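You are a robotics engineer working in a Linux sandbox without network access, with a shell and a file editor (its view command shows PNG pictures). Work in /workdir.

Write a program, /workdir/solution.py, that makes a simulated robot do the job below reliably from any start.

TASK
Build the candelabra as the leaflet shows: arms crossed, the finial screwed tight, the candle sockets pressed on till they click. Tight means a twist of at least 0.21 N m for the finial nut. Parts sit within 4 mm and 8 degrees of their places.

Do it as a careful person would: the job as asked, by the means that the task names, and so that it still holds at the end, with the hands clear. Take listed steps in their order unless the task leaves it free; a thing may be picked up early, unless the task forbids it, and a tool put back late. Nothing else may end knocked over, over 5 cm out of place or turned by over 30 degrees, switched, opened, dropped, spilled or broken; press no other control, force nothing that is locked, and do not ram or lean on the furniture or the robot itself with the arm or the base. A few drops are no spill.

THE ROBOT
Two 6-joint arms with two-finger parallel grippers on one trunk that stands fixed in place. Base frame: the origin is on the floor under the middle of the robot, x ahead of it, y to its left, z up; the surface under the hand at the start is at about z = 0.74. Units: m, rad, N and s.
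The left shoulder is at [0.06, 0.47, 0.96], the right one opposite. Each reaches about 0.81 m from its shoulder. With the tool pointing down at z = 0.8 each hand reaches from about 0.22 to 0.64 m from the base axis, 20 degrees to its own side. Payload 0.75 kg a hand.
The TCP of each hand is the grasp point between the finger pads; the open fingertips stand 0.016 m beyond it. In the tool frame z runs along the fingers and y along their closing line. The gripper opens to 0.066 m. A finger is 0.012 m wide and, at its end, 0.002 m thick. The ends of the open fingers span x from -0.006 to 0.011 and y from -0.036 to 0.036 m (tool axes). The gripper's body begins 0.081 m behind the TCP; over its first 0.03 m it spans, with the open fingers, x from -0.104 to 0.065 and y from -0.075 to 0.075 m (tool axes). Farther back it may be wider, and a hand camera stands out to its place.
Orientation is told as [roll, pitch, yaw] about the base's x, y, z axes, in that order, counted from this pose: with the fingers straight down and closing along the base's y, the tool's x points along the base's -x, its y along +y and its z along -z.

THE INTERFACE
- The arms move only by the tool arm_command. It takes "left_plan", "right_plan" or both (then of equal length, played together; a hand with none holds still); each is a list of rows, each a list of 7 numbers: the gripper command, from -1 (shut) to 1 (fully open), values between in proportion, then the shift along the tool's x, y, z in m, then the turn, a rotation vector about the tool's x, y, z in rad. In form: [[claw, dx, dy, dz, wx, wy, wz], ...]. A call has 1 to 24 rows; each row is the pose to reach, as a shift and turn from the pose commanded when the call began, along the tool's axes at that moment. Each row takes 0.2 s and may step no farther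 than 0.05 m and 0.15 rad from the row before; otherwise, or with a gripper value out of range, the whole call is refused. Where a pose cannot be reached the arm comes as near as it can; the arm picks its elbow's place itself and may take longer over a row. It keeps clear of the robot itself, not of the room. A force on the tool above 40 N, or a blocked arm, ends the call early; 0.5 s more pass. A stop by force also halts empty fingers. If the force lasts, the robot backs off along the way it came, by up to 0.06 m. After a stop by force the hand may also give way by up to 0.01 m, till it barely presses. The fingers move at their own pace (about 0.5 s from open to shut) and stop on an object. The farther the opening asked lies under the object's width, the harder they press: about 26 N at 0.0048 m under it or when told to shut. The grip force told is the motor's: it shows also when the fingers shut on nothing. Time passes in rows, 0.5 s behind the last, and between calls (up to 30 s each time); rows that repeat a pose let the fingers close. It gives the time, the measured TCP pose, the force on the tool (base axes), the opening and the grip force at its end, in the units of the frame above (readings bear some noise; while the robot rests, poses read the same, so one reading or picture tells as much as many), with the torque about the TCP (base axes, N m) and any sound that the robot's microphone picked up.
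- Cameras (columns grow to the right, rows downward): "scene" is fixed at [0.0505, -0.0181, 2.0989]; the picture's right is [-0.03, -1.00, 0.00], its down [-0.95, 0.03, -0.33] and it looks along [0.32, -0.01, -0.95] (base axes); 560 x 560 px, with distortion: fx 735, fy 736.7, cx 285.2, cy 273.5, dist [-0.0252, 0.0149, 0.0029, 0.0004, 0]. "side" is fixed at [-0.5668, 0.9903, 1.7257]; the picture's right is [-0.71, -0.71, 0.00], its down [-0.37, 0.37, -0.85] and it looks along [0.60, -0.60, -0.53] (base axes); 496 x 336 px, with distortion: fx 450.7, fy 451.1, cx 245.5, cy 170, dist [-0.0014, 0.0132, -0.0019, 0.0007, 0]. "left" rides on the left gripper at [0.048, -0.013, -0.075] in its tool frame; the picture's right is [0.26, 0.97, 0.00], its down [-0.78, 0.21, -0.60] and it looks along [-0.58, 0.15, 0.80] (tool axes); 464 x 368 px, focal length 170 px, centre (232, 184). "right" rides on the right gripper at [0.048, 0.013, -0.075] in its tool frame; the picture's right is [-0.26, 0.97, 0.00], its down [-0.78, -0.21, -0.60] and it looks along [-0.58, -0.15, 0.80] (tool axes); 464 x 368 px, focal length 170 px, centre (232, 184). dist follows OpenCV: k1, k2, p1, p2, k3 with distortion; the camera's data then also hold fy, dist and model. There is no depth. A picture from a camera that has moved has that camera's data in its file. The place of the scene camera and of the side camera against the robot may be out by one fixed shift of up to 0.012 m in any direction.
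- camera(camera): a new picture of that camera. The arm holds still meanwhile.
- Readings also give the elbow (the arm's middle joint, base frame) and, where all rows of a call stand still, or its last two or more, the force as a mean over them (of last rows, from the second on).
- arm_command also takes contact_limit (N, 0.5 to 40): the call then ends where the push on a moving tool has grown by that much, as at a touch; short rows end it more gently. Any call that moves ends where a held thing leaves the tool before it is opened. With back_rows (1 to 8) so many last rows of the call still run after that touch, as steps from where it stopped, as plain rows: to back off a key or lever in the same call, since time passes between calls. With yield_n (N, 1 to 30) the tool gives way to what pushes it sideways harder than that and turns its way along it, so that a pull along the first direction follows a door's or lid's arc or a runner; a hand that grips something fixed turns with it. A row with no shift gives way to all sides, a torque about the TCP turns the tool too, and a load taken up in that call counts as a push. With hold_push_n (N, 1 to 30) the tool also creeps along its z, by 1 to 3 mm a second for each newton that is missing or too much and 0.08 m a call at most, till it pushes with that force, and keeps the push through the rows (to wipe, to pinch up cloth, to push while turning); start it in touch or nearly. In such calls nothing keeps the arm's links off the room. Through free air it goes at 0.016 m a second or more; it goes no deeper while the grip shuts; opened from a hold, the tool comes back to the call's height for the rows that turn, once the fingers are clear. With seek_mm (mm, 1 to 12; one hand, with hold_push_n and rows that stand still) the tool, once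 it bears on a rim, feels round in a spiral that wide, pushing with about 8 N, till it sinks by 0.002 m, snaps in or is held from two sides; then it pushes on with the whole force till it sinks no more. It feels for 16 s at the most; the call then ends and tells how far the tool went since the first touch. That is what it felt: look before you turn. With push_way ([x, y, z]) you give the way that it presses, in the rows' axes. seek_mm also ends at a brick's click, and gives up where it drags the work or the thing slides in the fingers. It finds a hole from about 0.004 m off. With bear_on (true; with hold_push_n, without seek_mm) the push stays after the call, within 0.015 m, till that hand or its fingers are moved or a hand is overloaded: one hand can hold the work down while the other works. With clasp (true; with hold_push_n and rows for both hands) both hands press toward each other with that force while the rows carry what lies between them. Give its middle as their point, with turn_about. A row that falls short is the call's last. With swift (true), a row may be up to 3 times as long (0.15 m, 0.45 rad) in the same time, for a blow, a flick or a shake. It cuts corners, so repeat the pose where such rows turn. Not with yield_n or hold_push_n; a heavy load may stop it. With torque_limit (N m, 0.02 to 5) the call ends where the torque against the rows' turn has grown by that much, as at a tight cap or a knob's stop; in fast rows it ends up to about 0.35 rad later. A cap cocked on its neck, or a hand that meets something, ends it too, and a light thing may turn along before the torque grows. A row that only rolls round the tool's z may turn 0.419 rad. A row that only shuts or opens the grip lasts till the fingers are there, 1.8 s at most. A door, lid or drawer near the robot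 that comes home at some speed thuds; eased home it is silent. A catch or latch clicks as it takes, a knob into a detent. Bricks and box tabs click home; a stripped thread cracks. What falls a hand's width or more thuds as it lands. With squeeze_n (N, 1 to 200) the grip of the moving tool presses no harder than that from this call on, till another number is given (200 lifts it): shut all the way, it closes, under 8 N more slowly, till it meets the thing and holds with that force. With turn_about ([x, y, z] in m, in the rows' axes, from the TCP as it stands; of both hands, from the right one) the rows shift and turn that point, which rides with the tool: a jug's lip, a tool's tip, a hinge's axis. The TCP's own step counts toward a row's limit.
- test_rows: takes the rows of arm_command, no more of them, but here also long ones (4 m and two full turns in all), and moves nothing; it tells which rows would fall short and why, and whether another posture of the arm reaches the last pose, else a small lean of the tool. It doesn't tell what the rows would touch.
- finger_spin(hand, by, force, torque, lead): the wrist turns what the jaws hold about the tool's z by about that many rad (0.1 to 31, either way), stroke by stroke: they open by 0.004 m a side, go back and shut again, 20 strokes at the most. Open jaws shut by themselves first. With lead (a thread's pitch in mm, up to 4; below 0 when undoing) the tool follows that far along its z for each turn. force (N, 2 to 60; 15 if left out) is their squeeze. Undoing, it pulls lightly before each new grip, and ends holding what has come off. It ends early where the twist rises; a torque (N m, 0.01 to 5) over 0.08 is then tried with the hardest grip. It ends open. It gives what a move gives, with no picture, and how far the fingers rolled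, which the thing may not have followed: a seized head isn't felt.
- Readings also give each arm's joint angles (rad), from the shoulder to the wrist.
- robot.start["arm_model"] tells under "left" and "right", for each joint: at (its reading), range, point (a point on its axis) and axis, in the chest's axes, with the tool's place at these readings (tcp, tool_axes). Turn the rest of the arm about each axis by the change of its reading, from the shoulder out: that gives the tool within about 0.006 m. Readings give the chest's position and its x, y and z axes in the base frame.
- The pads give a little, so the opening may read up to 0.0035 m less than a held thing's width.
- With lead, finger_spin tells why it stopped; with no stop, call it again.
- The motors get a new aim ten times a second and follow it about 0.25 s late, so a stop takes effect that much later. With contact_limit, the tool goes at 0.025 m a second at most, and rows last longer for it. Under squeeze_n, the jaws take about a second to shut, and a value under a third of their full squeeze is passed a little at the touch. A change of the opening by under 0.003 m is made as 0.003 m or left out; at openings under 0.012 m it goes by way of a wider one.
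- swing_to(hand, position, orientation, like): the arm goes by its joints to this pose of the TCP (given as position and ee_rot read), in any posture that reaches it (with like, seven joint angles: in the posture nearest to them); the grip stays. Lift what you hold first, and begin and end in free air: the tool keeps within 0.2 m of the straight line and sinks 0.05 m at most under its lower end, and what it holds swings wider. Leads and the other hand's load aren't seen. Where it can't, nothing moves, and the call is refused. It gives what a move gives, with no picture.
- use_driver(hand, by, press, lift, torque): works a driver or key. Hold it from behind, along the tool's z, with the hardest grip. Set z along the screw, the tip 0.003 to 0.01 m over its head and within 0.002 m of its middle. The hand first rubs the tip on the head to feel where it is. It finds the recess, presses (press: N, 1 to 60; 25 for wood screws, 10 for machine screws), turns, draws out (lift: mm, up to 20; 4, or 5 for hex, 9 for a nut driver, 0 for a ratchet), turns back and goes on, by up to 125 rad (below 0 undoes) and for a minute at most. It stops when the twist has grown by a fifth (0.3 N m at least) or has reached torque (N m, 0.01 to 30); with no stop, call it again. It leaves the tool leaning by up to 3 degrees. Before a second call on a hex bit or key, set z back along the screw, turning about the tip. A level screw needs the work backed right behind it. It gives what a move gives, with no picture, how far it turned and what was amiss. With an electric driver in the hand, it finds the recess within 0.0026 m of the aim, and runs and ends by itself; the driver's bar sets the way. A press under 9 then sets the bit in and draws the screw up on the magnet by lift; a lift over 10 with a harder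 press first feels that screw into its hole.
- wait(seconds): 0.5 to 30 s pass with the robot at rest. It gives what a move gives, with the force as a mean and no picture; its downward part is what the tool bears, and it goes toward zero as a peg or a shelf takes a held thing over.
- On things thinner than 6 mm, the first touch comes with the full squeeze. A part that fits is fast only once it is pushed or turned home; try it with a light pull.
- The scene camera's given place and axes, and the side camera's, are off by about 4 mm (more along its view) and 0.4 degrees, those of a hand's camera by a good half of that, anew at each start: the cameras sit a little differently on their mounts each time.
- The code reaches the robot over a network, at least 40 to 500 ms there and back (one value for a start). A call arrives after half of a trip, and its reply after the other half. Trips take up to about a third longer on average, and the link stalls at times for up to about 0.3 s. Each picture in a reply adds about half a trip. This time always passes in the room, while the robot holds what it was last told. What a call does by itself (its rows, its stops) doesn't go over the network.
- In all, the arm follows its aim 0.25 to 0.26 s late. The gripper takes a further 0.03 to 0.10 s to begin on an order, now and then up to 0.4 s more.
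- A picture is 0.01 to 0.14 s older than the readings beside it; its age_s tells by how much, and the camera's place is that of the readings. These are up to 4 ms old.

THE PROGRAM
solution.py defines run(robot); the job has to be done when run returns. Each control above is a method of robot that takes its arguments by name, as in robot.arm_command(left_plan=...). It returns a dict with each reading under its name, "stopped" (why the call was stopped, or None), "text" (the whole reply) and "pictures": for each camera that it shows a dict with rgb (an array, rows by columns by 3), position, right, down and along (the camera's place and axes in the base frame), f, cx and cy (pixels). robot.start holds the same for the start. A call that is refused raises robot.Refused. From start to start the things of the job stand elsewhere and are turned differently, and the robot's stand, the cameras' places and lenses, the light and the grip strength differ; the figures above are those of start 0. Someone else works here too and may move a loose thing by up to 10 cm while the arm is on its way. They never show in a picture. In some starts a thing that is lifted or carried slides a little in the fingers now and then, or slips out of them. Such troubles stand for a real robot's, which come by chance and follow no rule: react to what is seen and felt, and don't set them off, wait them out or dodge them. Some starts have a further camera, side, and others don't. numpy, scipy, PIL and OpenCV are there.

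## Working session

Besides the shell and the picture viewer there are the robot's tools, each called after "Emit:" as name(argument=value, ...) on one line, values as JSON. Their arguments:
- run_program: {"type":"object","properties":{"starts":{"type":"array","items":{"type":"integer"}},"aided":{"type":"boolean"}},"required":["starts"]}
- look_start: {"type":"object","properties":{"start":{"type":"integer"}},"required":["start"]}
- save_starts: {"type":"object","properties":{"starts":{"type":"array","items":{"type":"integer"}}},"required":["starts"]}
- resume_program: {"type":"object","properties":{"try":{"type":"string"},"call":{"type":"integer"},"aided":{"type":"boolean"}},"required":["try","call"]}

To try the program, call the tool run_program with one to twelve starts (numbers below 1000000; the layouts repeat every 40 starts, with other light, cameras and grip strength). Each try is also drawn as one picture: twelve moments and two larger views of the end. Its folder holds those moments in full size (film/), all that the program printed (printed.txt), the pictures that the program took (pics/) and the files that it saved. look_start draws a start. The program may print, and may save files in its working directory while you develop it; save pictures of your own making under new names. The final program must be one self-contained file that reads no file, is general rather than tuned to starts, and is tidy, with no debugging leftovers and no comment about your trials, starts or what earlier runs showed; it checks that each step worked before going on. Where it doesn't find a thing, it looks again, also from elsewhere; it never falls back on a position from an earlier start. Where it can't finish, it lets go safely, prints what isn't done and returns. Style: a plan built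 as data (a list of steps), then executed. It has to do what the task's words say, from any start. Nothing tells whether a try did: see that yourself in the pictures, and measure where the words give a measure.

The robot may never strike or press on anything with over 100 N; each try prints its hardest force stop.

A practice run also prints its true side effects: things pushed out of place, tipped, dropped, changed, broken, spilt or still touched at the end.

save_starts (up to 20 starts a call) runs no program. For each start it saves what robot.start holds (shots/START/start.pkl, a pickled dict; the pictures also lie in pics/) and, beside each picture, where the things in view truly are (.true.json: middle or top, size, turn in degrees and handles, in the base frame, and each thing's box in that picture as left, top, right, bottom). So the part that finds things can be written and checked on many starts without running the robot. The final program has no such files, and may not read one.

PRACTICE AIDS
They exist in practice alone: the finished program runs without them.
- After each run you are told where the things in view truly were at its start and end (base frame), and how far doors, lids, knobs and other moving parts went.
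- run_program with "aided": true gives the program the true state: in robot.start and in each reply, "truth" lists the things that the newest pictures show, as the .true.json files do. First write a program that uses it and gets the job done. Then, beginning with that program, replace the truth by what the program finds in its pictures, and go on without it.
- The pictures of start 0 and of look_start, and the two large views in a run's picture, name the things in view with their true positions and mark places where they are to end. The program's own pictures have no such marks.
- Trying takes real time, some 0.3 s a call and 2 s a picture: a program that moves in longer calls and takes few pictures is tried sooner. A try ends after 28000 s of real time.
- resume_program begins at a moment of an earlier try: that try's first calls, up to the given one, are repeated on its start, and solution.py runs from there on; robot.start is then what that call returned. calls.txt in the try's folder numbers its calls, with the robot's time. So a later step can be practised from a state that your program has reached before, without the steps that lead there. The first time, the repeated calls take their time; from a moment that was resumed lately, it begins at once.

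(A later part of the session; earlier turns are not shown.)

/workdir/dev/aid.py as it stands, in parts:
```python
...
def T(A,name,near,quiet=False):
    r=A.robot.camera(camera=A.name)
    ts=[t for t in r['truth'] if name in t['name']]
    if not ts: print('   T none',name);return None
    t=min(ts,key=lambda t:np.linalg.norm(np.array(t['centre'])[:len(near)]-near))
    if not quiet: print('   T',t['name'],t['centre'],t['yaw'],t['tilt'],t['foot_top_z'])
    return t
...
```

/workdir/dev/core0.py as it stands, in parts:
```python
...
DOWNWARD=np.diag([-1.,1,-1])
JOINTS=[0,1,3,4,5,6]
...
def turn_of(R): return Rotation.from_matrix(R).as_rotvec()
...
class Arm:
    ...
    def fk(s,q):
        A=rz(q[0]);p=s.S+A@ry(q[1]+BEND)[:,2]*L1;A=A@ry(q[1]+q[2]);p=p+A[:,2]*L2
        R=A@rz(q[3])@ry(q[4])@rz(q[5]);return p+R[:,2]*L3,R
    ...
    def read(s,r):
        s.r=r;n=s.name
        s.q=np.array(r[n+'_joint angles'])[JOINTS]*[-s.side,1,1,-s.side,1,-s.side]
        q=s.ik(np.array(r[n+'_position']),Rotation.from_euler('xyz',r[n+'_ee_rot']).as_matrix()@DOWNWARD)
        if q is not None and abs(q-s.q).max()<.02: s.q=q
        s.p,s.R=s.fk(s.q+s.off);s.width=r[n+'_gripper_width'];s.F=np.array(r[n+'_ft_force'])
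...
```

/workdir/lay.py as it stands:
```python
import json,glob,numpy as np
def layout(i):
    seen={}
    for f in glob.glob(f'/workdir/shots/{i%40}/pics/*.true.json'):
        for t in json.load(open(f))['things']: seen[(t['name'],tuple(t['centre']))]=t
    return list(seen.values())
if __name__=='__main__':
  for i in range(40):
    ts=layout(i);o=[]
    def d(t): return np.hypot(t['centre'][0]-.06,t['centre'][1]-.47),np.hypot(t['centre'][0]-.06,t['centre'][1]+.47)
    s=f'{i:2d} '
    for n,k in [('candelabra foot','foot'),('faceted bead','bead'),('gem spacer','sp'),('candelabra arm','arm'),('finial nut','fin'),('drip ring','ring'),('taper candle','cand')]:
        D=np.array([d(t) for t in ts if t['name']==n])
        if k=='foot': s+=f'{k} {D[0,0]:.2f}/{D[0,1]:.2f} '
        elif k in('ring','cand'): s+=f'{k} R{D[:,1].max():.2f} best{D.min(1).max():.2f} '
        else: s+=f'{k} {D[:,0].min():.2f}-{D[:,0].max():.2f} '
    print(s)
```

```bash
cd /workdir; cat dev/core0.py dev/aid.py; cat t_det.py; cat dev/e5.py
```

```text
import numpy as np, cv2, pickle
from scipy.spatial.transform import Rotation
np.set_printoptions(precision=4,suppress=True,linewidth=200)
UP=np.array([0.,0,1])
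DOWNWARD=np.diag([-1.,1,-1])
JOINTS=[0,1,3,4,5,6]
def turn(w): return cv2.Rodrigues(np.asarray(w,float))[0]
def turn_of(R): return Rotation.from_matrix(R).as_rotvec()
def rz(a): c,s=np.cos(a),np.sin(a); return np.array([[c,-s,0],[s,c,0],[0,0,1]])
def ry(a): c,s=np.cos(a),np.sin(a); return np.array([[c,0,s],[0,1,0],[-s,0,c]])
def wrap(a): return (a+np.pi)%(2*np.pi)-np.pi
def attitude(heading,lean=0.): return rz(heading)@ry(-lean)@DOWNWARD
L1,L2,L3,BEND=0.30585,0.3,0.19975,0.196
LO=np.array([-3.054,-1.815,0.3,-3.054,-1.83,-3.054]);HI=np.array([3.054,1.22,3.1,3.054,2.199,3.054])
class Arm:
    def __init__(s,robot,name):
        s.robot=robot;s.name=name;s.side=1 if name=='left' else -1
        s.S=np.array([.06,.47*s.side,.96]);s.off=np.zeros(6)
        s.mp=np.array([.0477,-.0127*s.side,-.0754]);s.mR=np.array([[.256*s.side,-.7758,-.5768],[.9667,.2054*s.side,.1528*s.side],[0,-.5967,.8025]])
        U,_,V=np.linalg.svd(s.mR);s.mR=U@V;s.mp0=s.mp.copy();s.mR0=s.mR.copy()
        s.edge=np.array([[3,27,18,4,3,3],[-3,3,1,-4,-3,-3]])*1e-3
        s.claw=1.;s.read(robot.start);s.qc=s.q-s.edge.mean(0)
    def fk(s,q):
        A=rz(q[0]);p=s.S+A@ry(q[1]+BEND)[:,2]*L1;A=A@ry(q[1]+q[2]);p=p+A[:,2]*L2
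        R=A@rz(q[3])@ry(q[4])@rz(q[5]);return p+R[:,2]*L3,R
    def ik(s,p,R):
        w=p-R[:,2]*L3-s.S;d=np.linalg.norm(w)
        c=(d*d-L1*L1-L2*L2)/(2*L1*L2)
        if abs(c)>1: return None
        e=np.arccos(c);q0=np.arctan2(w[1],w[0])
        q1=np.arctan2(np.hypot(w[0],w[1]),w[2])-np.arctan2(L2*np.sin(e),L1+L2*c)-BEND;q2=e+BEND
        M=(rz(q0)@ry(q1+q2)).T@R
        return np.array([q0,q1,q2,np.arctan2(M[1,2],M[0,2]),np.arccos(np.clip(M[2,2],-1,1)),np.arctan2(M[2,1],-M[2,0])])
    def read(s,r):
        s.r=r;n=s.name
        s.q=np.array(r[n+'_joint angles'])[JOINTS]*[-s.side,1,1,-s.side,1,-s.side]
        q=s.ik(np.array(r[n+'_position']),Rotation.from_euler('xyz',r[n+'_ee_rot']).as_matrix()@DOWNWARD)
        if q is not None and abs(q-s.q).max()<.02: s.q=q
        s.p,s.R=s.fk(s.q+s.off);s.width=r[n+'_gripper_width'];s.F=np.array(r[n+'_ft_force'])
    def send(s,qs,claws=None,**kw):
        if claws is None:
            out=[];prev=s.qc
            for q in qs:
                (a,A),(b,B)=s.fk(prev),s.fk(q);n=int(max(np.linalg.norm(a-b)/.046,np.linalg.norm(turn_of(A.T@B))/.14))+1
                out+=[prev+(q-prev)*(i+1)/n for i in range(n)];prev=q
            qs=out
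        for k in range(0,len(qs),24):
            p0,R0=s.fk(s.qc);rows=[]
            for i,q in enumerate(qs[k:k+24]):
                p,R=s.fk(q);rows.append([float(s.claw if claws is None else claws[k+i]),*map(float,R0.T@(p-p0)),*map(float,turn_of(R0.T@R))])
            r=s.robot.arm_command(**{s.name+'_plan':rows},**kw);s.read(r);s.qc=np.array(q);s.claw=rows[-1][0]
            if r['stopped'] or kw:
                print('   ',[l[:230] for l in r['text'].split('\n') if not l.startswith(('left_','right_','chest','time')) and 'joints allow' not in l])
            if r['stopped']:
                s.qc=s.q-s.edge.mean(0);break
        return r
    def lead(s,qs):
        out=[];prev=s.q;lag=s.q-s.qc
        for q in qs:
            d=q-prev
            lag=np.where(d>3e-4,s.edge[1],np.where(d<-3e-4,s.edge[0],lag));out.append(q-lag);prev=q
        return out
    def line(s,p,R=None,step=.035,**kw):
        R=s.R if R is None else R;p=np.array(p,float);w=turn_of(s.R.T@R)
        n=int(max(1,np.ceil(np.linalg.norm(p-s.p)/step),np.ceil(np.linalg.norm(w)/.11)))
        ts=list(np.arange(1,n+1)/n)
        if n>1 and step>.01: ts=ts[:-1]+[1-.3/n,1]
        qs=[s.ik(s.p+(p-s.p)*t,s.R@turn(w*t)) for t in ts]
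        assert all(q is not None for q in qs),('unreachable',p)
        qs=[q-s.off for q in qs]
        assert all(((q>LO)&(q<HI)).all() for q in qs),('range',qs)
        return s.send(s.lead(qs),**kw)
    def joint(s,p,R):
        q=s.ik(np.array(p,float),R)-s.off
        ps=[s.fk(s.q+(q-s.q)*t) for t in np.linspace(0,1,21)]
        n=int(np.ceil(20*max(max(np.linalg.norm(a[0]-b[0])/.035,np.linalg.norm(turn_of(a[1].T@b[1]))/.11) for a,b in zip(ps,ps[1:]))))
        return s.send(s.lead([s.q+(q-s.q)*t for t in list(np.arange(1,n)/n)+[1-.3/n,1]]))
    def settle(s,p,R=None,tol=.0005,n=6,verbose=False):
        R=s.R if R is None else R
        qt=s.ik(np.array(p,float),R)-s.off
        for k in range(n):
            e=qt-s.q
            if verbose: print('  settle',k,np.round((np.array(p)-s.p)*1000,1),np.round(e*1000,1),np.round((s.q-s.qc)*1000,1))
            if np.linalg.norm((s.p-p)*[1,1,.4])<tol and abs(e).max()<.01: break
            lag=s.q-s.qc
            act=abs(e)>np.array([.6,2.5,1.2,1.5,1.5,4])*1e-3
            want=np.where(e>0,np.minimum(s.edge[1],lag),np.maximum(s.edge[0],lag))
            s.send([np.where(act,qt-want,s.qc)])
    def grip(s,claw,**kw): return s.send([s.qc],[claw],**kw)
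    def look(s):
        r=s.robot.camera(camera=s.name);p=r['pictures'][s.name]
        U,_,V=np.linalg.svd(np.array([p['right'],p['down'],p['along']]).T);R=U@V@s.mR0.T
        q=s.ik(np.array(p['position'])-R@s.mp0,R)
        if q is None or abs(q-s.q).max()>.02: q=s.q
        t,R=s.fk(q+s.off)
        v=dict(h=s.name,rgb=p['rgb'],q=q,q2=s.q,c=t+R@s.mp,R=R@s.mR,f=p['f'],tcp=t,tR=R,width=s.width,truth=r.get('truth'),given=(np.array(p['position']),U@V))
        LOG.append(v);return v
LOG=[]
def cal0(L,R):
    L.off=np.radians([.16,-.19,.54,-1.51,-1.59,.11]);L.mp=L.mp+np.array([4.31,.81,0])*1e-3;L.mR=turn(np.radians([.08,-.16,.1]))@L.mR
    R.off=np.radians([.35,.07,.63,-1.11,-1.16,-.67]);R.mp=R.mp+np.array([4.75,1.01,2.1])*1e-3;R.mR=turn(np.radians([.17,.2,-.67]))@R.mR
    for a in(L,R): a.read(a.r)
def truth(robot,*names):
    r=robot.camera(camera='scene')
    for t in r['truth']:
        if not names or any(n in t['name'] for n in names): print('   T',t['name'],t['centre'],t['yaw'],t['tilt'],t['foot_top_z'])
    return r['truth']
import os
def T(A,name,near,quiet=False):
    r=A.robot.camera(camera=A.name)
    ts=[t for t in r['truth'] if name in t['name']]
    if not ts: print('   T none',name);return None
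    t=min(ts,key=lambda t:np.linalg.norm(np.array(t['centre'])[:len(near)]-near))
    if not quiet: print('   T',t['name'],t['centre'],t['yaw'],t['tilt'],t['foot_top_z'])
    return t
def st(A,tag=''): print(tag,A.name,'p',A.p,'w',A.width,'gf',A.r[A.name+'_gripper_force'],'F',A.F,'M',A.r[A.name+'_wrist_torque'],'t',A.r['time'])
def claw(w): return float(np.clip(w/.033-1,-1,1))
def pick(A,p,hd,lean,w,lift=.2):
    p=np.array(p,float);Rr=attitude(hd,lean)
    A.joint([p[0],p[1],max(.96,p[2]+.1)],Rr);A.grip(claw(w));A.line(p+[0,0,.03],Rr);A.settle(p+[0,0,.03],Rr,n=2);A.line(p,Rr,step=.01);A.settle(p,Rr,n=2);A.grip(-1);st(A,'picked')
    A.line(p+[0,0,lift],Rr)
def put(A,p,hd,lean,w):
    p=np.array(p,float);Rr=attitude(hd,lean)
    A.joint([p[0],p[1],max(.96,p[2]+.1)],Rr);A.line(p+[0,0,.02],Rr);A.line(p,Rr,step=.005);A.grip(claw(w));A.line(p+[0,0,.2],Rr)
def servo(A,name,goal,Rr,n=2):
    for k in range(n):
        t=T(A,name,A.p,True);g=A.p+goal-t['centre'];A.settle(g,Rr,n=3)
    T(A,name,A.p);return A.p.copy()
def thread(A,name,foot,hd,lean,half,zend,w):
    Rr=attitude(hd,lean);g=np.array([foot[0],foot[1],.909+half+.006])
    A.joint(g+[0,0,.04],Rr);A.line(g+[0,0,.005],Rr);g=servo(A,name,g,Rr,1)
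    r=A.line([g[0],g[1],zend],Rr,step=.005,contact_limit=8);st(A,'down');T(A,name,A.p)
    A.grip(claw(w));A.line([g[0],g[1],.97],Rr);T(A,name,foot)
def raw(A,rows,**kw):
    r=A.robot.arm_command(**{A.name+'_plan':[[float(A.claw)]+[float(x) for x in w] for w in rows]},**kw);A.read(r);A.qc=A.q-A.edge.mean(0)
    print('   ',[l[:330] for l in r['text'].split('\n') if not l.startswith(('left_','right_','chest','time')) and 'joints allow' not in l]);return r
def down(A): return list(A.R.T@[0,0,-1.])
def seek(A,n=8,mm=6): return raw(A,[[0]*6]*2,hold_push_n=n,seek_mm=mm,push_way=down(A))
def comfy(A,p,lean,hds=np.arange(-3.1,3.14,.1)):
    best=None
    for h in hds:
        q=A.ik(np.array(p,float),attitude(h,lean))
        if q is None or not((q>LO+.1)&(q<HI-.1)).all() or q[4]<.4 or q[2]<.55: continue
        c=abs(q[4]-1.1)+.3*abs(q[3])+.3*abs(q[5])+abs(q[2]-1.5)*.5
        if best is None or c<best[0]: best=(c,h,q)
    print('comfy',best);return best[1]
def spin(A,**kw):
    r=A.robot.finger_spin(hand=A.name,**kw);A.read(r);A.qc=A.q-A.edge.mean(0);A.claw=claw(A.width)
    print('   ',[l[:400] for l in r['text'].split('\n') if not l.startswith(('left_','right_','chest','time')) and 'joints allow' not in l],[k for k in r if not k.startswith(('left_','right_','chest'))]);return r
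def roll(A,by,step=.4,**kw):
    n=int(np.ceil(abs(by)/step));q0=A.q[5]
    r=A.robot.arm_command(**{A.name+'_plan':[[float(A.claw),0,0,0,0,0,float(by*(i+1)/n)] for i in range(n)]},**kw);A.read(r);A.qc=A.qc.copy();A.qc[5]=A.q[5]
    if r['stopped'] or 'hold_push_n' in kw: A.qc=A.q-A.edge.mean(0)
    print('   roll',round(A.q[5]-q0,3),r['stopped'],A.p,A.width,A.F,A.r[A.name+'_wrist_torque'],r['time']);return r
def fine(A,p,R,tol=.0005,n=6):
    qt=A.ik(np.array(p,float),R)-A.off;prof=[1,-.75,.58,-.42,.3,-.15,0]
    bias=np.array([0,.018,.012,0,0,0]);amp=np.array([.008,.0,.018,.012,.012,.008])
    c=qt-bias;c[1]=qt[1]-.004
    A.send([c+amp*x for x in prof])
    for k in range(n):
        e=(p-A.p)[:2]
        if np.linalg.norm(e)<tol: break
        J=np.array([(A.fk(A.q+A.off+np.eye(6)[j]*1e-3)[0]-A.p)[:2]/1e-3 for j in (3,4)]).T
        c=A.qc.copy();bias[3:5]+=((A.q-A.qc)-bias)[3:5]/(k+2);c[3:5]=A.q[3:5]+np.linalg.solve(J,e)-bias[3:5]
        A.send([c+amp*[0,0,0,1,1,0]*x for x in prof])
    print('   fine',k,(A.p-p)*1e3)
def sink(A,d,n=None):
    r=np.hypot(*(A.p-A.S)[:2]);lag=(A.q-A.qc)[1];dq=d/r+max(0,lag-.004);n=n or int(dq/.005)+1
    return A.send([A.qc+np.eye(6)[1]*dq*(i+1)/n for i in range(n)])
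import pickle,sys,time
exec(open('src/a_base.py').read()+open('src/b_vision.py').read())
from mos import mosaic
from lay import layout
ALL=['foot','rack','arm','arm','purple bead','purple bead','pink bead','finial','spacer']+['ring']*4+['socket']*4
def draw(view,parts,scale=2,crop=None):
    im=cv2.resize(np.uint8(np.clip(view.rgb[...,::-1]*(.6+.4*view.free[...,None]),0,255)),None,fx=scale,fy=scale,interpolation=cv2.INTER_CUBIC)
    for p in parts:
        u=view.project(p.outline(view)[0])
        for a in u:
            if abs(a).max()<2000: cv2.circle(im,tuple(np.int32(((a+.5)*scale-.5)*8)),4,(0,0,255),-1,cv2.LINE_AA,3)
        a=view.project(p.p)*scale
        if abs(a).max()<3000: cv2.putText(im,'%s %.2f'%(p.kind[:3],getattr(p,'score',0)),(int(a[0])+10,int(a[1])-12),0,.4,(0,255,255),1,cv2.LINE_AA)
    return im
if __name__=='__main__':
    ims=[]
    for s in (0,5,11,39):
        L=pickle.load(open(f'runs/009_start{s}/log.pkl','rb'))
        v=View(L[0]['p']);t=time.time();parts=detect([v],ALL);print(s,time.time()-t,[(p.kind,round(p.score,2)) for p in parts])
        im=draw(v,parts,2);u=np.array([v.project(p.p) for p in parts])*2;lo=np.maximum(u.min(0)-60,0).astype(int);hi=(u.max(0)+60).astype(int)
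        ims.append(im[lo[1]:hi[1],lo[0]:hi[0]])
    mosaic(ims,2,1)
def run(robot):
  try:
    L=Arm(robot,'left');R=Arm(robot,'right')
    for A in (L,R):
        s=A.side
        A.joint([.04,.73*s,1.05],attitude(1.6*s))
    r=robot.camera(camera='scene');LOG.append(dict(h='scene',p=r['pictures']['scene'],truth=r['truth']))
    for A in (L,R):
        s=A.side
        for x,y,z,hd,ld,lean in [(.36,.27,1.0,-.6,0,0),(.40,.34,.97,-2.3,0,0),(.42,.15,.97,1.0,0,0),(.33,.12,.97,.2,2.4,.35),(.34,.30,.96,-1.6,1.2,.4),(.44,.2,.96,-2.2,-.6,.35),(.27,.2,.96,-.5,2.6,.3),(.36,.22,.96,.9,-2.1,.4)]:
            A.joint([x,y*s,z],turn(np.array([np.sin(ld*s),-np.cos(ld*s),0])*lean)@attitude(hd*s));A.look()
        A.joint([.04,.73*s,1.05],attitude(1.6*s))
  finally:
    pickle.dump(LOG,open('log.pkl','wb'))
```

View /workdir/start0/pics/000_scene.png

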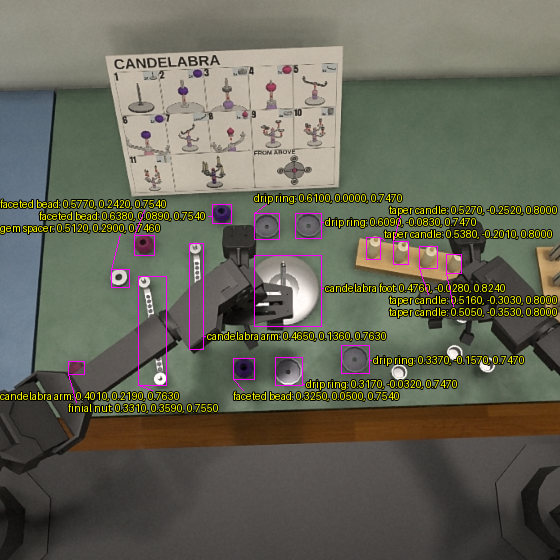

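```bash
cd /workdir; cat lay.py mos.py rect.py; cat fitk.py | head -80; python -c "
import pickle
L=pickle.load(open('runs/009_start0/log.pkl','rb'))
for t in L[0]['truth']: print(t)
print({k:(v if k!='rgb' else v.shape) for k,v in L[0]['p'].items()})
"
```

```text
import json,glob,numpy as np
def layout(i):
    seen={}
    for f in glob.glob(f'/workdir/shots/{i%40}/pics/*.true.json'):
        for t in json.load(open(f))['things']: seen[(t['name'],tuple(t['centre']))]=t
    return list(seen.values())
if __name__=='__main__':
  for i in range(40):
    ts=layout(i);o=[]
    def d(t): return np.hypot(t['centre'][0]-.06,t['centre'][1]-.47),np.hypot(t['centre'][0]-.06,t['centre'][1]+.47)
    s=f'{i:2d} '
    for n,k in [('candelabra foot','foot'),('faceted bead','bead'),('gem spacer','sp'),('candelabra arm','arm'),('finial nut','fin'),('drip ring','ring'),('taper candle','cand')]:
        D=np.array([d(t) for t in ts if t['name']==n])
        if k=='foot': s+=f'{k} {D[0,0]:.2f}/{D[0,1]:.2f} '
        elif k in('ring','cand'): s+=f'{k} R{D[:,1].max():.2f} best{D.min(1).max():.2f} '
        else: s+=f'{k} {D[:,0].min():.2f}-{D[:,0].max():.2f} '
    print(s)
import sys,cv2,numpy as np
def mosaic(ims,cols,scale=1,out='v/m.png',labels=None):
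    ims=[cv2.resize(i,None,fx=scale,fy=scale,interpolation=cv2.INTER_CUBIC) if scale!=1 else i.copy() for i in ims]
    h=max(i.shape[0] for i in ims);w=max(i.shape[1] for i in ims)
    rows=(len(ims)+cols-1)//cols
    M=np.zeros((h*rows,w*cols,3),np.uint8)
    for k,i in enumerate(ims):
        if i.ndim==2: i=cv2.cvtColor(i,cv2.COLOR_GRAY2BGR)
        if labels: cv2.putText(i,str(labels[k]),(4,14),0,0.45,(0,255,255),1,cv2.LINE_AA)
        M[k//cols*h:k//cols*h+i.shape[0],k%cols*w:k%cols*w+i.shape[1]]=i
    cv2.imwrite(out,M)
if __name__=='__main__':
    fs=sys.argv[3:]
    mosaic([cv2.imread(f) for f in fs],int(sys.argv[1]),float(sys.argv[2]),labels=[f.split('/')[-1][:-4] for f in fs])
import numpy as np,cv2,pickle
from mos import mosaic
def proj(v,P):
    q=(np.asarray(P)-v['c'])@v['R'];return q[...,:2]/q[...,2:]*v['f']+[231.5,183.5]
def plane(v,o,ex,ey,w,h,s=10,grid=5):
    x=(np.arange(w*s)-w*s/2+.5)/s/1000;y=(h*s/2-.5-np.arange(h*s))/s/1000
    P=np.array(o)+x[None,:,None]*ex+y[:,None,None]*ey
    u=proj(v,P).astype(np.float32)
    im=cv2.remap(np.ascontiguousarray(v['rgb'][...,::-1]),u[...,0],u[...,1],cv2.INTER_CUBIC)
    im=(255*(im/255.)**.7).astype(np.uint8)
    if grid:
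        for a in np.arange(-200,200,grid):
            for b in np.arange(-200,200,grid):
                c=(int(w*s/2+a*s),int(h*s/2-b*s))
                if 0<=c[0]<w*s and 0<=c[1]<h*s: cv2.circle(im,c,1 if (a or b) else 3,(0,0,255) if a%10==0 and b%10==0 else (255,255,0),-1)
    return im
def side(v,o,w=60,h=60,s=8,**k):
    d=np.array(o)-v['c'];d[2]=0;d/=np.linalg.norm(d)
    return plane(v,o,np.array([d[1],-d[0],0]),np.array([0,0,1.]),w,h,s,**k)
def top(v,o,w=60,h=60,s=8,yaw=0,**k):
    return plane(v,o,np.array([np.cos(yaw),np.sin(yaw),0]),np.array([-np.sin(yaw),np.cos(yaw),0]),w,h,s,**k)
import pickle,sys
from kin import *
from scipy.optimize import least_squares
np.set_printoptions(precision=2,suppress=True,linewidth=200)
views,am=pickle.load(open(sys.argv[1]+'/sfm.pkl','rb'))
for h in('left','right'):
    K=Kin(am[h]);vs=[v for v in views if v['h']==h and v['n']>45]
    for v in vs:
        p,R,P,A=K.fk(v['q'],True)
        v['lc']=R.T@(v['c0']-p);v['lR']=R.T@v['R0']
        m=[(.8,(P[1]+P[2])/2,1),(.6,(P[2]+P[3])/2,2),(.5,P[4],3),(.9,P[5]+.03*R[:,2],5)]
        v['tau']=np.array([sum(np.cross(c-P[j],[0,0,-9.8*ms])@A[j] for ms,c,k in m if k>=j) for j in range(6)])
    lc=np.mean([v['lc'] for v in vs],0);lR=Rot.from_matrix([v['lR'] for v in vs]).mean().as_matrix();print(h,len(vs),lc*1000,np.std([v['lc'] for v in vs],0)*1000)
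    def model(x,v):
        dq=x[:6]+x[12:18]*v['tau']+x[24:30]*(v['q']-K.at)
        p,R=K.fk(v['q']+dq)
        c=p+R@(lc+x[6:9]);Rc=R@rv(x[9:12])@lR
        G=rv(x[21:24]);o=np.array([.06,.47*(1 if h=='left' else -1),.96])
        return G@(c-o)+o+x[18:21],G@Rc
    def res(x,pw):
        o=[]
        for v in vs:
            c,R=model(x,v);o+=list(np.r_[(v['c']-c)*1000,np.degrees(logr(v['R']@R.T))*4])
        return np.r_[o,x*pw]
    for name,free in [('off+cam',range(12)),('+flex',range(18)),('+base',range(24)),('+scale',range(30))]:
        pw=np.full(30,1e6);pw[list(free)]=10
        r=least_squares(res,np.zeros(30),args=(pw,),loss='soft_l1',x_scale=1/pw)
        e=r.fun[:-30].reshape(-1,6)
        x=r.x
        print(name,'mad',np.median(abs(e),0)*1.48*[1,1,1,.25,.25,.25],'\n  off',np.degrees(x[:6]),'cam',x[6:9]*1000,np.degrees(x[9:12]),'flex',np.degrees(x[12:18]),'base',x[18:21]*1000,np.degrees(x[21:24]),'scale',x[24:]*100)
{'name': 'candelabra foot', 'centre': [0.476, -0.028, 0.824], 'size': [0.14, 0.14, 0.169], 'yaw': 102.0, 'tilt': 0, 'foot_top_z': [0.74, 0.909]}
{'name': 'faceted bead', 'centre': [0.638, 0.089, 0.754], 'size': [0.038, 0.036, 0.028], 'yaw': 77.0, 'tilt': 0, 'foot_top_z': [0.74, 0.768]}
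{'name': 'gem spacer', 'centre': [0.512, 0.29, 0.746], 'size': [0.032, 0.03, 0.013], 'yaw': 156.0, 'tilt': 0, 'foot_top_z': [0.74, 0.753]}
{'name': 'faceted bead', 'centre': [0.577, 0.242, 0.754], 'size': [0.038, 0.036, 0.028], 'yaw': 170.0, 'tilt': 0, 'foot_top_z': [0.74, 0.768]}
{'name': 'candelabra arm', 'centre': [0.465, 0.136, 0.763], 'size': [0.212, 0.029, 0.047], 'yaw': 2.0, 'tilt': 0, 'foot_top_z': [0.74, 0.787]}
{'name': 'faceted bead', 'centre': [0.325, 0.05, 0.754], 'size': [0.038, 0.036, 0.028], 'yaw': 138.0, 'tilt': 0, 'foot_top_z': [0.74, 0.768]}
{'name': 'candelabra arm', 'centre': [0.401, 0.219, 0.763], 'size': [0.212, 0.029, 0.047], 'yaw': 10.0, 'tilt': 0, 'foot_top_z': [0.74, 0.787]}
{'name': 'drip ring', 'centre': [0.337, -0.157, 0.747], 'size': [0.052, 0.052, 0.014], 'yaw': -95.0, 'tilt': 0, 'foot_top_z': [0.74, 0.754]}
{'name': 'taper candle', 'centre': [0.538, -0.201, 0.8], 'size': [0.02, 0.02, 0.109], 'yaw': -102.0, 'tilt': 0, 'foot_top_z': [0.746, 0.855]}
{'name': 'drip ring', 'centre': [0.609, -0.083, 0.747], 'size': [0.052, 0.052, 0.014], 'yaw': -5.0, 'tilt': 0, 'foot_top_z': [0.74, 0.754]}
{'name': 'taper candle', 'centre': [0.527, -0.252, 0.8], 'size': [0.02, 0.02, 0.109], 'yaw': -102.0, 'tilt': 0, 'foot_top_z': [0.746, 0.855]}
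{'name': 'drip ring', 'centre': [0.317, -0.032, 0.747], 'size': [0.052, 0.052, 0.014], 'yaw': 162.0, 'tilt': 0, 'foot_top_z': [0.74, 0.754]}
{'name': 'taper candle', 'centre': [0.516, -0.303, 0.8], 'size': [0.02, 0.02, 0.109], 'yaw': -102.0, 'tilt': 0, 'foot_top_z': [0.746, 0.855]}
{'name': 'drip ring', 'centre': [0.61, 0.0, 0.747], 'size': [0.052, 0.052, 0.014], 'yaw': 157.0, 'tilt': 0, 'foot_top_z': [0.74, 0.754]}
{'name': 'taper candle', 'centre': [0.505, -0.353, 0.8], 'size': [0.02, 0.02, 0.109], 'yaw': -102.0, 'tilt': 0, 'foot_top_z': [0.746, 0.855]}
{'name': 'finial nut', 'centre': [0.331, 0.359, 0.755], 'size': [0.03, 0.03, 0.044], 'yaw': -145.0, 'tilt': 90, 'foot_top_z': [0.74, 0.77]}
{'position': array([ 0.0505, -0.0181,  2.0989]), 'right': array([-0.0322, -0.9995,  0.    ]), 'down': array([-0.9452,  0.0305, -0.3251]), 'along': array([ 0.3249, -0.0105, -0.9457]), 'f': 735.0, 'cx': 285.2, 'cy': 273.5, 'fy': 736.7, 'dist': array([-0.0252,  0.0149,  0.0029,  0.0004,  0.    ]), 'model': 'radial', 'age_s': 0.119, 'rgb': (560, 560, 3)}
```

```bash
cd /workdir; python fitk.py runs/005_start0; cat dev/park.py; cat dev/e2.py | head -40
```

```text
left 44 [ 47.85 -12.86 -75.56] [0.61 0.4  0.4 ]
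off+cam mad [0.55 1.22 0.83 0.09 0.15 0.07] 
  off [-0.16 -0.19  0.54  1.51 -1.59 -0.11] cam [4.31 0.81 0.  ] [ 0.08 -0.16  0.1 ] flex [ 0.  0.  0. -0. -0. -0.] base [-0. -0. -0.] [ 0. -0.  0.] scale [ 0.  0. -0.  0.  0. -0.]
+flex mad [0.55 1.41 0.65 0.1  0.13 0.07] 
  off [-0.15 -0.59  0.65  1.52 -1.54 -0.11] cam [4.12 0.87 0.55] [ 0.07 -0.14  0.1 ] flex [-0.    0.04 -0.02 -0.01 -0.01 -0.01] base [-0. -0. -0.] [ 0. -0.  0.] scale [ 0.  0. -0.  0. -0. -0.]
+base mad [0.43 0.48 0.6  0.07 0.1  0.06] 
  off [-0.29 -0.06 -0.16  1.58 -1.28 -0.32] cam [ 3.24  1.62 -0.8 ] [ 0.17 -0.11  0.31] flex [ 0.    0.   -0.01 -0.16 -0.08 -0.01] base [-4.97 -1.13 -1.68] [0.23 0.14 0.29] scale [-0.  0. -0.  0. -0. -0.]
+scale mad [0.4  0.44 0.55 0.07 0.1  0.07] 
  off [-0.31  0.37 -0.36  1.57 -1.33 -0.32] cam [ 3.23  1.68 -0.73] [ 0.17 -0.11  0.32] flex [ 0.   -0.03  0.02  1.02 -0.05 -0.01] base [-5.34 -0.94 -1.11] [0.22 0.13 0.31] scale [-0.2   0.3   0.02  1.8   0.07 -0.01]
right 29 [ 47.47  12.71 -75.18] [0.55 0.38 0.46]
off+cam mad [0.76 0.56 1.05 0.14 0.16 0.09] 
  off [ 0.35  0.07  0.63 -1.11 -1.16 -0.67] cam [4.75 1.01 2.1 ] [ 0.17  0.2  -0.67] flex [-0. -0. -0. -0. -0. -0.] base [-0.  0. -0.] [-0. -0.  0.] scale [ 0. -0.  0.  0.  0. -0.]
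+flex mad [0.64 0.57 0.9  0.12 0.13 0.11] 
  off [ 0.35  0.28  0.16 -1.14 -1.16 -0.66] cam [4.77 1.02 1.69] [ 0.16  0.19 -0.66] flex [ 0.   -0.02  0.1  -0.22 -0.33 -0.02] base [-0.  0. -0.] [-0. -0.  0.] scale [ 0.  0.  0.  0. -0.  0.]
+base mad [0.67 0.61 0.94 0.04 0.1  0.08] 
  off [ 0.14  0.17  0.12 -0.93 -0.87 -0.71] cam [4.89 0.75 0.59] [ 0.11  0.19 -0.71] flex [-0.   -0.01  0.09 -0.26 -0.34 -0.  ] base [ 0.44  0.48 -3.06] [-0.07 -0.27  0.14] scale [ 0. -0.  0.  0. -0. -0.]
+scale mad [0.6  0.47 0.91 0.05 0.09 0.07] 
  off [ 0.15  0.24 -0.31 -0.91 -0.78 -0.71] cam [4.86 0.66 0.94] [ 0.11  0.19 -0.71] flex [ 0.   -0.02  0.16  0.07 -0.05  0.  ] base [-0.09 -0.06 -2.64] [-0.1  -0.25  0.15] scale [-0.01  0.46  0.54  0.54  0.68 -0.01]
def run(robot):
    L=Arm(robot,'left');R=Arm(robot,'right')
    for A in (L,R):
        s=A.side
        robot.swing_to(hand=A.name,position=[.04,.73*s,1.05],orientation=[0,0,1.6*s])
    r=robot.camera(camera='scene');pickle.dump(dict(p=r['pictures']['scene'],truth=r['truth']),open('scene.pkl','wb'))
    r=robot.arm_command(left_plan=[[-1,0,0,0,0,0,0]]*3,right_plan=[[-1,0,0,0,0,0,0]]*3);L.read(r);R.read(r)
    print(r['left_gripper_force'],r['right_gripper_force'],[(A.q-A.ik(np.array([.04,.73*A.side,1.05]),attitude(1.6*A.side)))*1e3 for A in (L,R)])
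def run(robot):
  try:
    L=Arm(robot,'left');R=Arm(robot,'right');cal0(L,R)
    L.joint([.25,.45,1.05],attitude(0))
    foot=np.array([.476,-.028,.74])
    az=np.arctan2(foot[1]+.47,foot[0]-.06);e=np.array([np.cos(az),np.sin(az),0])
    R.joint(foot+[0,0,.26],attitude(az,.7))
    for z,lean in((.20,.7),(.175,.9),(.16,.9)):
        R.line(foot+[0,0,z],attitude(az,lean));R.settle(foot+[0,0,z],attitude(az,lean),verbose=True);R.look()
    R.line(foot+[0,0,.26],attitude(az,.7))
    R.line(foot+[0,0,.24]-e*.1,attitude(az,.3));R.look()
    for p,lean,z in (([.337,-.157],0,.03),([.317,-.235],0,.04),([.317,-.235],.5,.04)):
        a=np.arctan2(p[1]+.47,p[0]-.06)
        R.joint([*p,.9],attitude(a,lean));R.line([*p,.74+z]);R.settle([*p,.74+z],attitude(a,lean),verbose=True);R.look();R.line([*p,.9])
    for p,lean,z in (([.325,.05],0,.035),([.325,.05],.5,.025),([.37,.133],.6,.05)):
        a=np.arctan2(p[1]+.47,p[0]-.06)
        R.joint([*p,.88],attitude(a,lean+.1));R.line([*p,.74+z],attitude(a,lean));R.settle([*p,.74+z],attitude(a,lean),verbose=True);R.look();R.line([*p,.88],attitude(a,lean+.1))
    R.joint([.3,-.3,1.0],attitude(0))
    for p,lean,z,a in (([.331,.359],0,.035,-.95),([.331,.359],.4,.03,-.95),([.512,.29],.5,.025,-.4),([.401,.219],.5,.03,-1.39),([.307,.2025],.6,.05,-1.39)):
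        L.joint([*p,.9],attitude(a,lean));L.line([*p,.74+z]);L.settle([*p,.74+z],attitude(a,lean),verbose=True);L.look();L.line([*p,.9])
  finally:
    pickle.dump(LOG,open('log.pkl','wb'))
```

```bash
cd /workdir; python -c "
import pickle,numpy as np
np.set_printoptions(precision=4,suppress=True,linewidth=200)
for s in (0,5):
  L=pickle.load(open(f'runs/009_start{s}/log.pkl','rb'))
  print(np.array([(v['q']-v['q2'])*1e3 for v in L[1:]]).round(1))
from scipy.spatial.transform import Rotation
for s in (0,1,2,3):
  st=pickle.load(open(f'shots/{s}/start.pkl','rb'))
  for n in ('left','right'):
    p=st['pictures'][n];R=Rotation.from_euler('xyz',st[n+'_ee_rot']).as_matrix()@np.diag([-1,1,-1])
    print(s,n,R.T@(p['position']-np.array(st[n+'_position'])),(R.T@np.array([p['right'],p['down'],p['along']]).T).ravel(),p['f'],p['cx'],p['cy'],list(p)[8:],st['chest position'],st[n+'_position'])
"

```

```text
[[-3.6  0.9 -0.8  1.   1.3 -1.3]
 [-0.4 -0.7  0.9  0.2  0.1  1.5]
 [-1.2 -0.9  1.3  1.4  0.4 -0.5]
 [-0.7 -0.1  0.2  1.   1.7  1.4]
 [ 0.5 -0.6  1.4  0.8 -0.9  0.5]
 [-1.3  0.6 -1.  -1.2  0.8  1.5]
 [-1.2 -1.1  0.7  0.4  1.3 -1.1]
 [-1.2 -0.6  0.5  0.4  0.6 -1.3]
 [ 1.2 -0.6  1.8  1.8 -2.8  0.3]
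 [-0.6  0.1  0.4  2.2  0.3 -0.5]
 [-0.4 -0.5  2.1  2.3 -2.4  0.5]
 [-0.4 -1.3  2.4  2.  -2.2  0.1]
 [-1.5 -0.1 -0.   0.8 -1.3  0.4]
 [-0.4  1.  -1.7  0.8  0.   1.9]
 [-0.6 -0.3  1.6  2.6 -1.7  0.2]
 [-0.3 -0.6  1.8  2.6 -1.2 -0.4]]
[[ 1.2  1.3 -3.1  1.4  0.9  0.1]
 [ 0.8  1.3 -2.4  0.5  1.3  2.1]
 [ 1.2  1.8 -4.6 -0.7  2.7  0.7]
 [ 1.1  1.2 -3.9  1.   3.4  0.4]
 [ 3.2 -2.7  0.2  0.7 -1.2  5.4]
 [ 0.7  1.2 -2.4  0.1  1.   0.8]
 [ 1.3 -0.1 -1.2  0.   2.1  1. ]
 [ 0.3  0.7 -3.2  1.2  3.2 -1. ]
 [-0.1 -0.  -0.2 -0.5 -0.6 -0.4]
 [ 0.5  0.4 -0.2 -1.  -0.5  0.8]
 [-0.6 -0.5  1.2  0.3 -1.4  0.4]
 [ 0.5 -1.7  3.  -0.8 -2.2  0.3]
 [-0.4 -0.5  1.6 -0.9 -0.8 -0. ]
 [-0.   0.8 -1.1 -0.4 -0.4  0.9]
 [-1.  -2.   1.6  0.3 -0.2 -0.2]
 [-0.4 -1.1  1.4  0.1 -1.1 -0.1]]
0 left [ 0.0481 -0.0126 -0.0756] [ 0.2548 -0.7764 -0.5764  0.967   0.204   0.1528 -0.0011 -0.5963  0.8027] 169.6 232.0 184.0 ['rgb'] [0.0001, -0.0, 0.96] [0.35, 0.0391, 0.9958]
0 right [ 0.0477  0.0127 -0.0751] [-0.258  -0.7752 -0.5766  0.9662 -0.2075 -0.1532 -0.0009 -0.5966  0.8025] 169.6 232.0 184.0 ['rgb'] [0.0001, -0.0, 0.96] [0.3458, -0.2999, 0.9931]
1 left [ 0.0472 -0.0127 -0.0756] [ 0.2558 -0.7761 -0.5764  0.9667  0.2051  0.1529 -0.0005 -0.5963  0.8028] 169.6 232.0 184.0 ['rgb'] [-0.0, 0.0, 0.96] [0.3344, 0.1126, 1.0502]
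1 right [ 0.048   0.0125 -0.075 ] [-0.2557 -0.7762 -0.5764  0.9668 -0.2057 -0.1521 -0.0005 -0.596   0.8028] 169.6 232.0 184.0 ['rgb'] [-0.0, 0.0, 0.96] [0.3965, -0.2389, 0.9818]
2 left [ 0.0479 -0.0122 -0.0757] [ 0.2544 -0.7772 -0.5756  0.967   0.2024  0.1542 -0.0034 -0.5959  0.803 ] 169.6 232.0 184.0 ['rgb'] [-0.0001, -0.0001, 0.9601] [0.3944, 0.1336, 0.9566]
2 right [ 0.0478  0.0128 -0.0753] [-0.2574 -0.7754 -0.5767  0.9664 -0.2074 -0.1523 -0.0016 -0.5964  0.8026] 169.6 232.0 184.0 ['rgb'] [-0.0001, -0.0001, 0.9601] [0.3638, -0.2046, 1.022]
3 left [ 0.048  -0.0121 -0.0757] [ 0.2566 -0.7763 -0.5758  0.9666  0.2056  0.1535 -0.0007 -0.5958  0.8031] 169.6 232.0 184.0 ['rgb'] [0.0, -0.0002, 0.9601] [0.2805, 0.0679, 1.0639]
3 right [ 0.0476  0.0128 -0.0754] [-0.2559 -0.7765 -0.576   0.9667 -0.2058 -0.1519 -0.0005 -0.5958  0.8032] 169.6 232.0 184.0 ['rgb'] [0.0, -0.0002, 0.9601] [0.3495, -0.2284, 0.9823]
```

```bash
cd /workdir; cat > t.py <<'E'
import pickle,numpy as np
exec(open('dev/core0.py').read())
class Rb: pass
out=[]
for s in range(40):
  r=Rb();r.start=st=pickle.load(open(f'shots/{s}/start.pkl','rb'))
  for n in ('left','right'):
    A=Arm(r,n);qa=np.array(st[n+'_joint angles'])[JOINTS]*[-A.side,1,1,-A.side,1,-A.side]
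    pa,Ra=A.fk(qa)
    pb=np.array(st[n+'_position']);Rb_=Rotation.from_euler('xyz',st[n+'_ee_rot']).as_matrix()@DOWNWARD
    p=st['pictures'][n];U,_,V=np.linalg.svd(np.array([p['right'],p['down'],p['along']]).T);Rc=U@V@A.mR0.T;pc=np.array(p['position'])-Rc@A.mp0
    out.append(np.r_[pa-pb,turn_of(Ra@Rb_.T),pa-pc,turn_of(Ra@Rc.T),pb-pc,turn_of(Rb_@Rc.T)]*1e3)
out=np.array(out)
for k,n in enumerate(('joints-tcp','joints-cam','tcp-cam')): print(n,out[:,6*k:6*k+6].mean(0).round(2),out[:,6*k:6*k+6].std(0).round(2))
print(st['text'][:1500])
E
python t.py; head -c 1500 runs/027_start0/calls.txt; ls runs/027_start0
```

```text
joints-tcp [-0.08  0.07  0.02 -0.01  0.77  0.17] [0.31 0.26 0.34 1.01 1.01 1.33]
joints-cam [-0.12  0.08 -0.03 -0.1   0.79  0.23] [0.42 0.41 0.41 1.34 1.02 1.49]
tcp-cam [-0.04  0.01 -0.05 -0.08  0.03  0.06] [0.33 0.34 0.29 1.17 0.96 0.77]
time: 0.0
left_position: [0.3795, 0.1719, 0.9843]
left_ee_rot: [0.009, 0.012, -0.002]
left_ft_force: [0.0, 0.1, 0.7]
left_wrist_torque: [0.04, -0.01, 0.02]
left_gripper_width: 0.0661
left_gripper_force: 0.0
left_joint angles: [0.75, 0.293, 0.0, 1.433, 0.002, 1.433, 0.747]
left_elbow: [0.165, 0.3719, 1.2299]
right_position: [0.3183, -0.1523, 1.0405]
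right_ee_rot: [-0.012, 0.007, 0.003]
right_ft_force: [-0.5, -0.5, 1.3]
right_wrist_torque: [-0.02, 0.03, 0.02]
right_gripper_width: 0.0661
right_gripper_force: 0.1
right_joint angles: [0.888, 0.18, 0.0, 1.405, -0.002, 1.571, 0.885]
right_elbow: [0.131, -0.3829, 1.2439]
chest position: [0.0001, 0.0002, 0.9601]
chest axes: [[1.0, -0.0002, 0.0], [0.0002, 1.0, 0.0], [0.0, 0.0, 1.0]]
1 2.6 s arm_command
2 5.6 s arm_command
3 6.5 s arm_command
4 8.4 s arm_command
5 9.3 s arm_command
6 10.2 s arm_command
7 11.5 s arm_command
8 12.6 s arm_command
9 13.5 s arm_command
10 15.1 s arm_command
11 17.1 s arm_command
12 19.4 s arm_command
13 21.7 s arm_command
14 23.2 s arm_command
15 24.3 s arm_command
16 26.3 s arm_command
17 29.0 s arm_command
18 31.7 s arm_command
19 32.8 s arm_command
20 34.7 s arm_command
21 35.5 s arm_command
22 36.4 s arm_command
23 37.7 s arm_command
24 38.6 s arm_command
25 39.5 s arm_command
26 40.5 s arm_command
27 42.6 s arm_command
28 44.9 s arm_command
29 45.8 s arm_command
30 46.0 s camera
31 47.0 s arm_command
32 47.8 s arm_command
33 48.7 s arm_command
34 48.9 s camera
35 54.2 s arm_command
36 54.4 s camera
37 55.5 s arm_command
38 57.4 s arm_command
39 57.6 s camera
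40 60.0 s arm_command
41 61.9 s arm_command
42 62.7 s arm_command
43 63.6 s arm_command
44 64.5 s arm_command
45 65.8 s arm_command
46 66.0 s camera
47 71.1 s arm_command
48 71.3 s camera
49 72.5 s arm_command
50 72.7 s camera
51 74.7 s arm_command
52 77.9 s arm_command
53 79.0 s arm_command
54 81.1 s arm_command
55 82.0 s arm_command
56 82.9 s arm_command
57 84.3 s arm_command
58 85.2 s arm_command
59 86.1 s arm_command
60 87.7 s arm_command
61 90.0 s arm_command
62 92.8 s arm_command
63 93.7 s arm_command
64 93.9 s camera
65 94.9 s arm_command
66 95.8 s arm_command
67 96.7 s arm_command
68 96.8 s camera
69 101.7 s arm_command
70 101.9 s camera
71 103.1 s arm_commandcalls.txt
film
film.png
log.pkl
pics
printed.txt
solution.py
```

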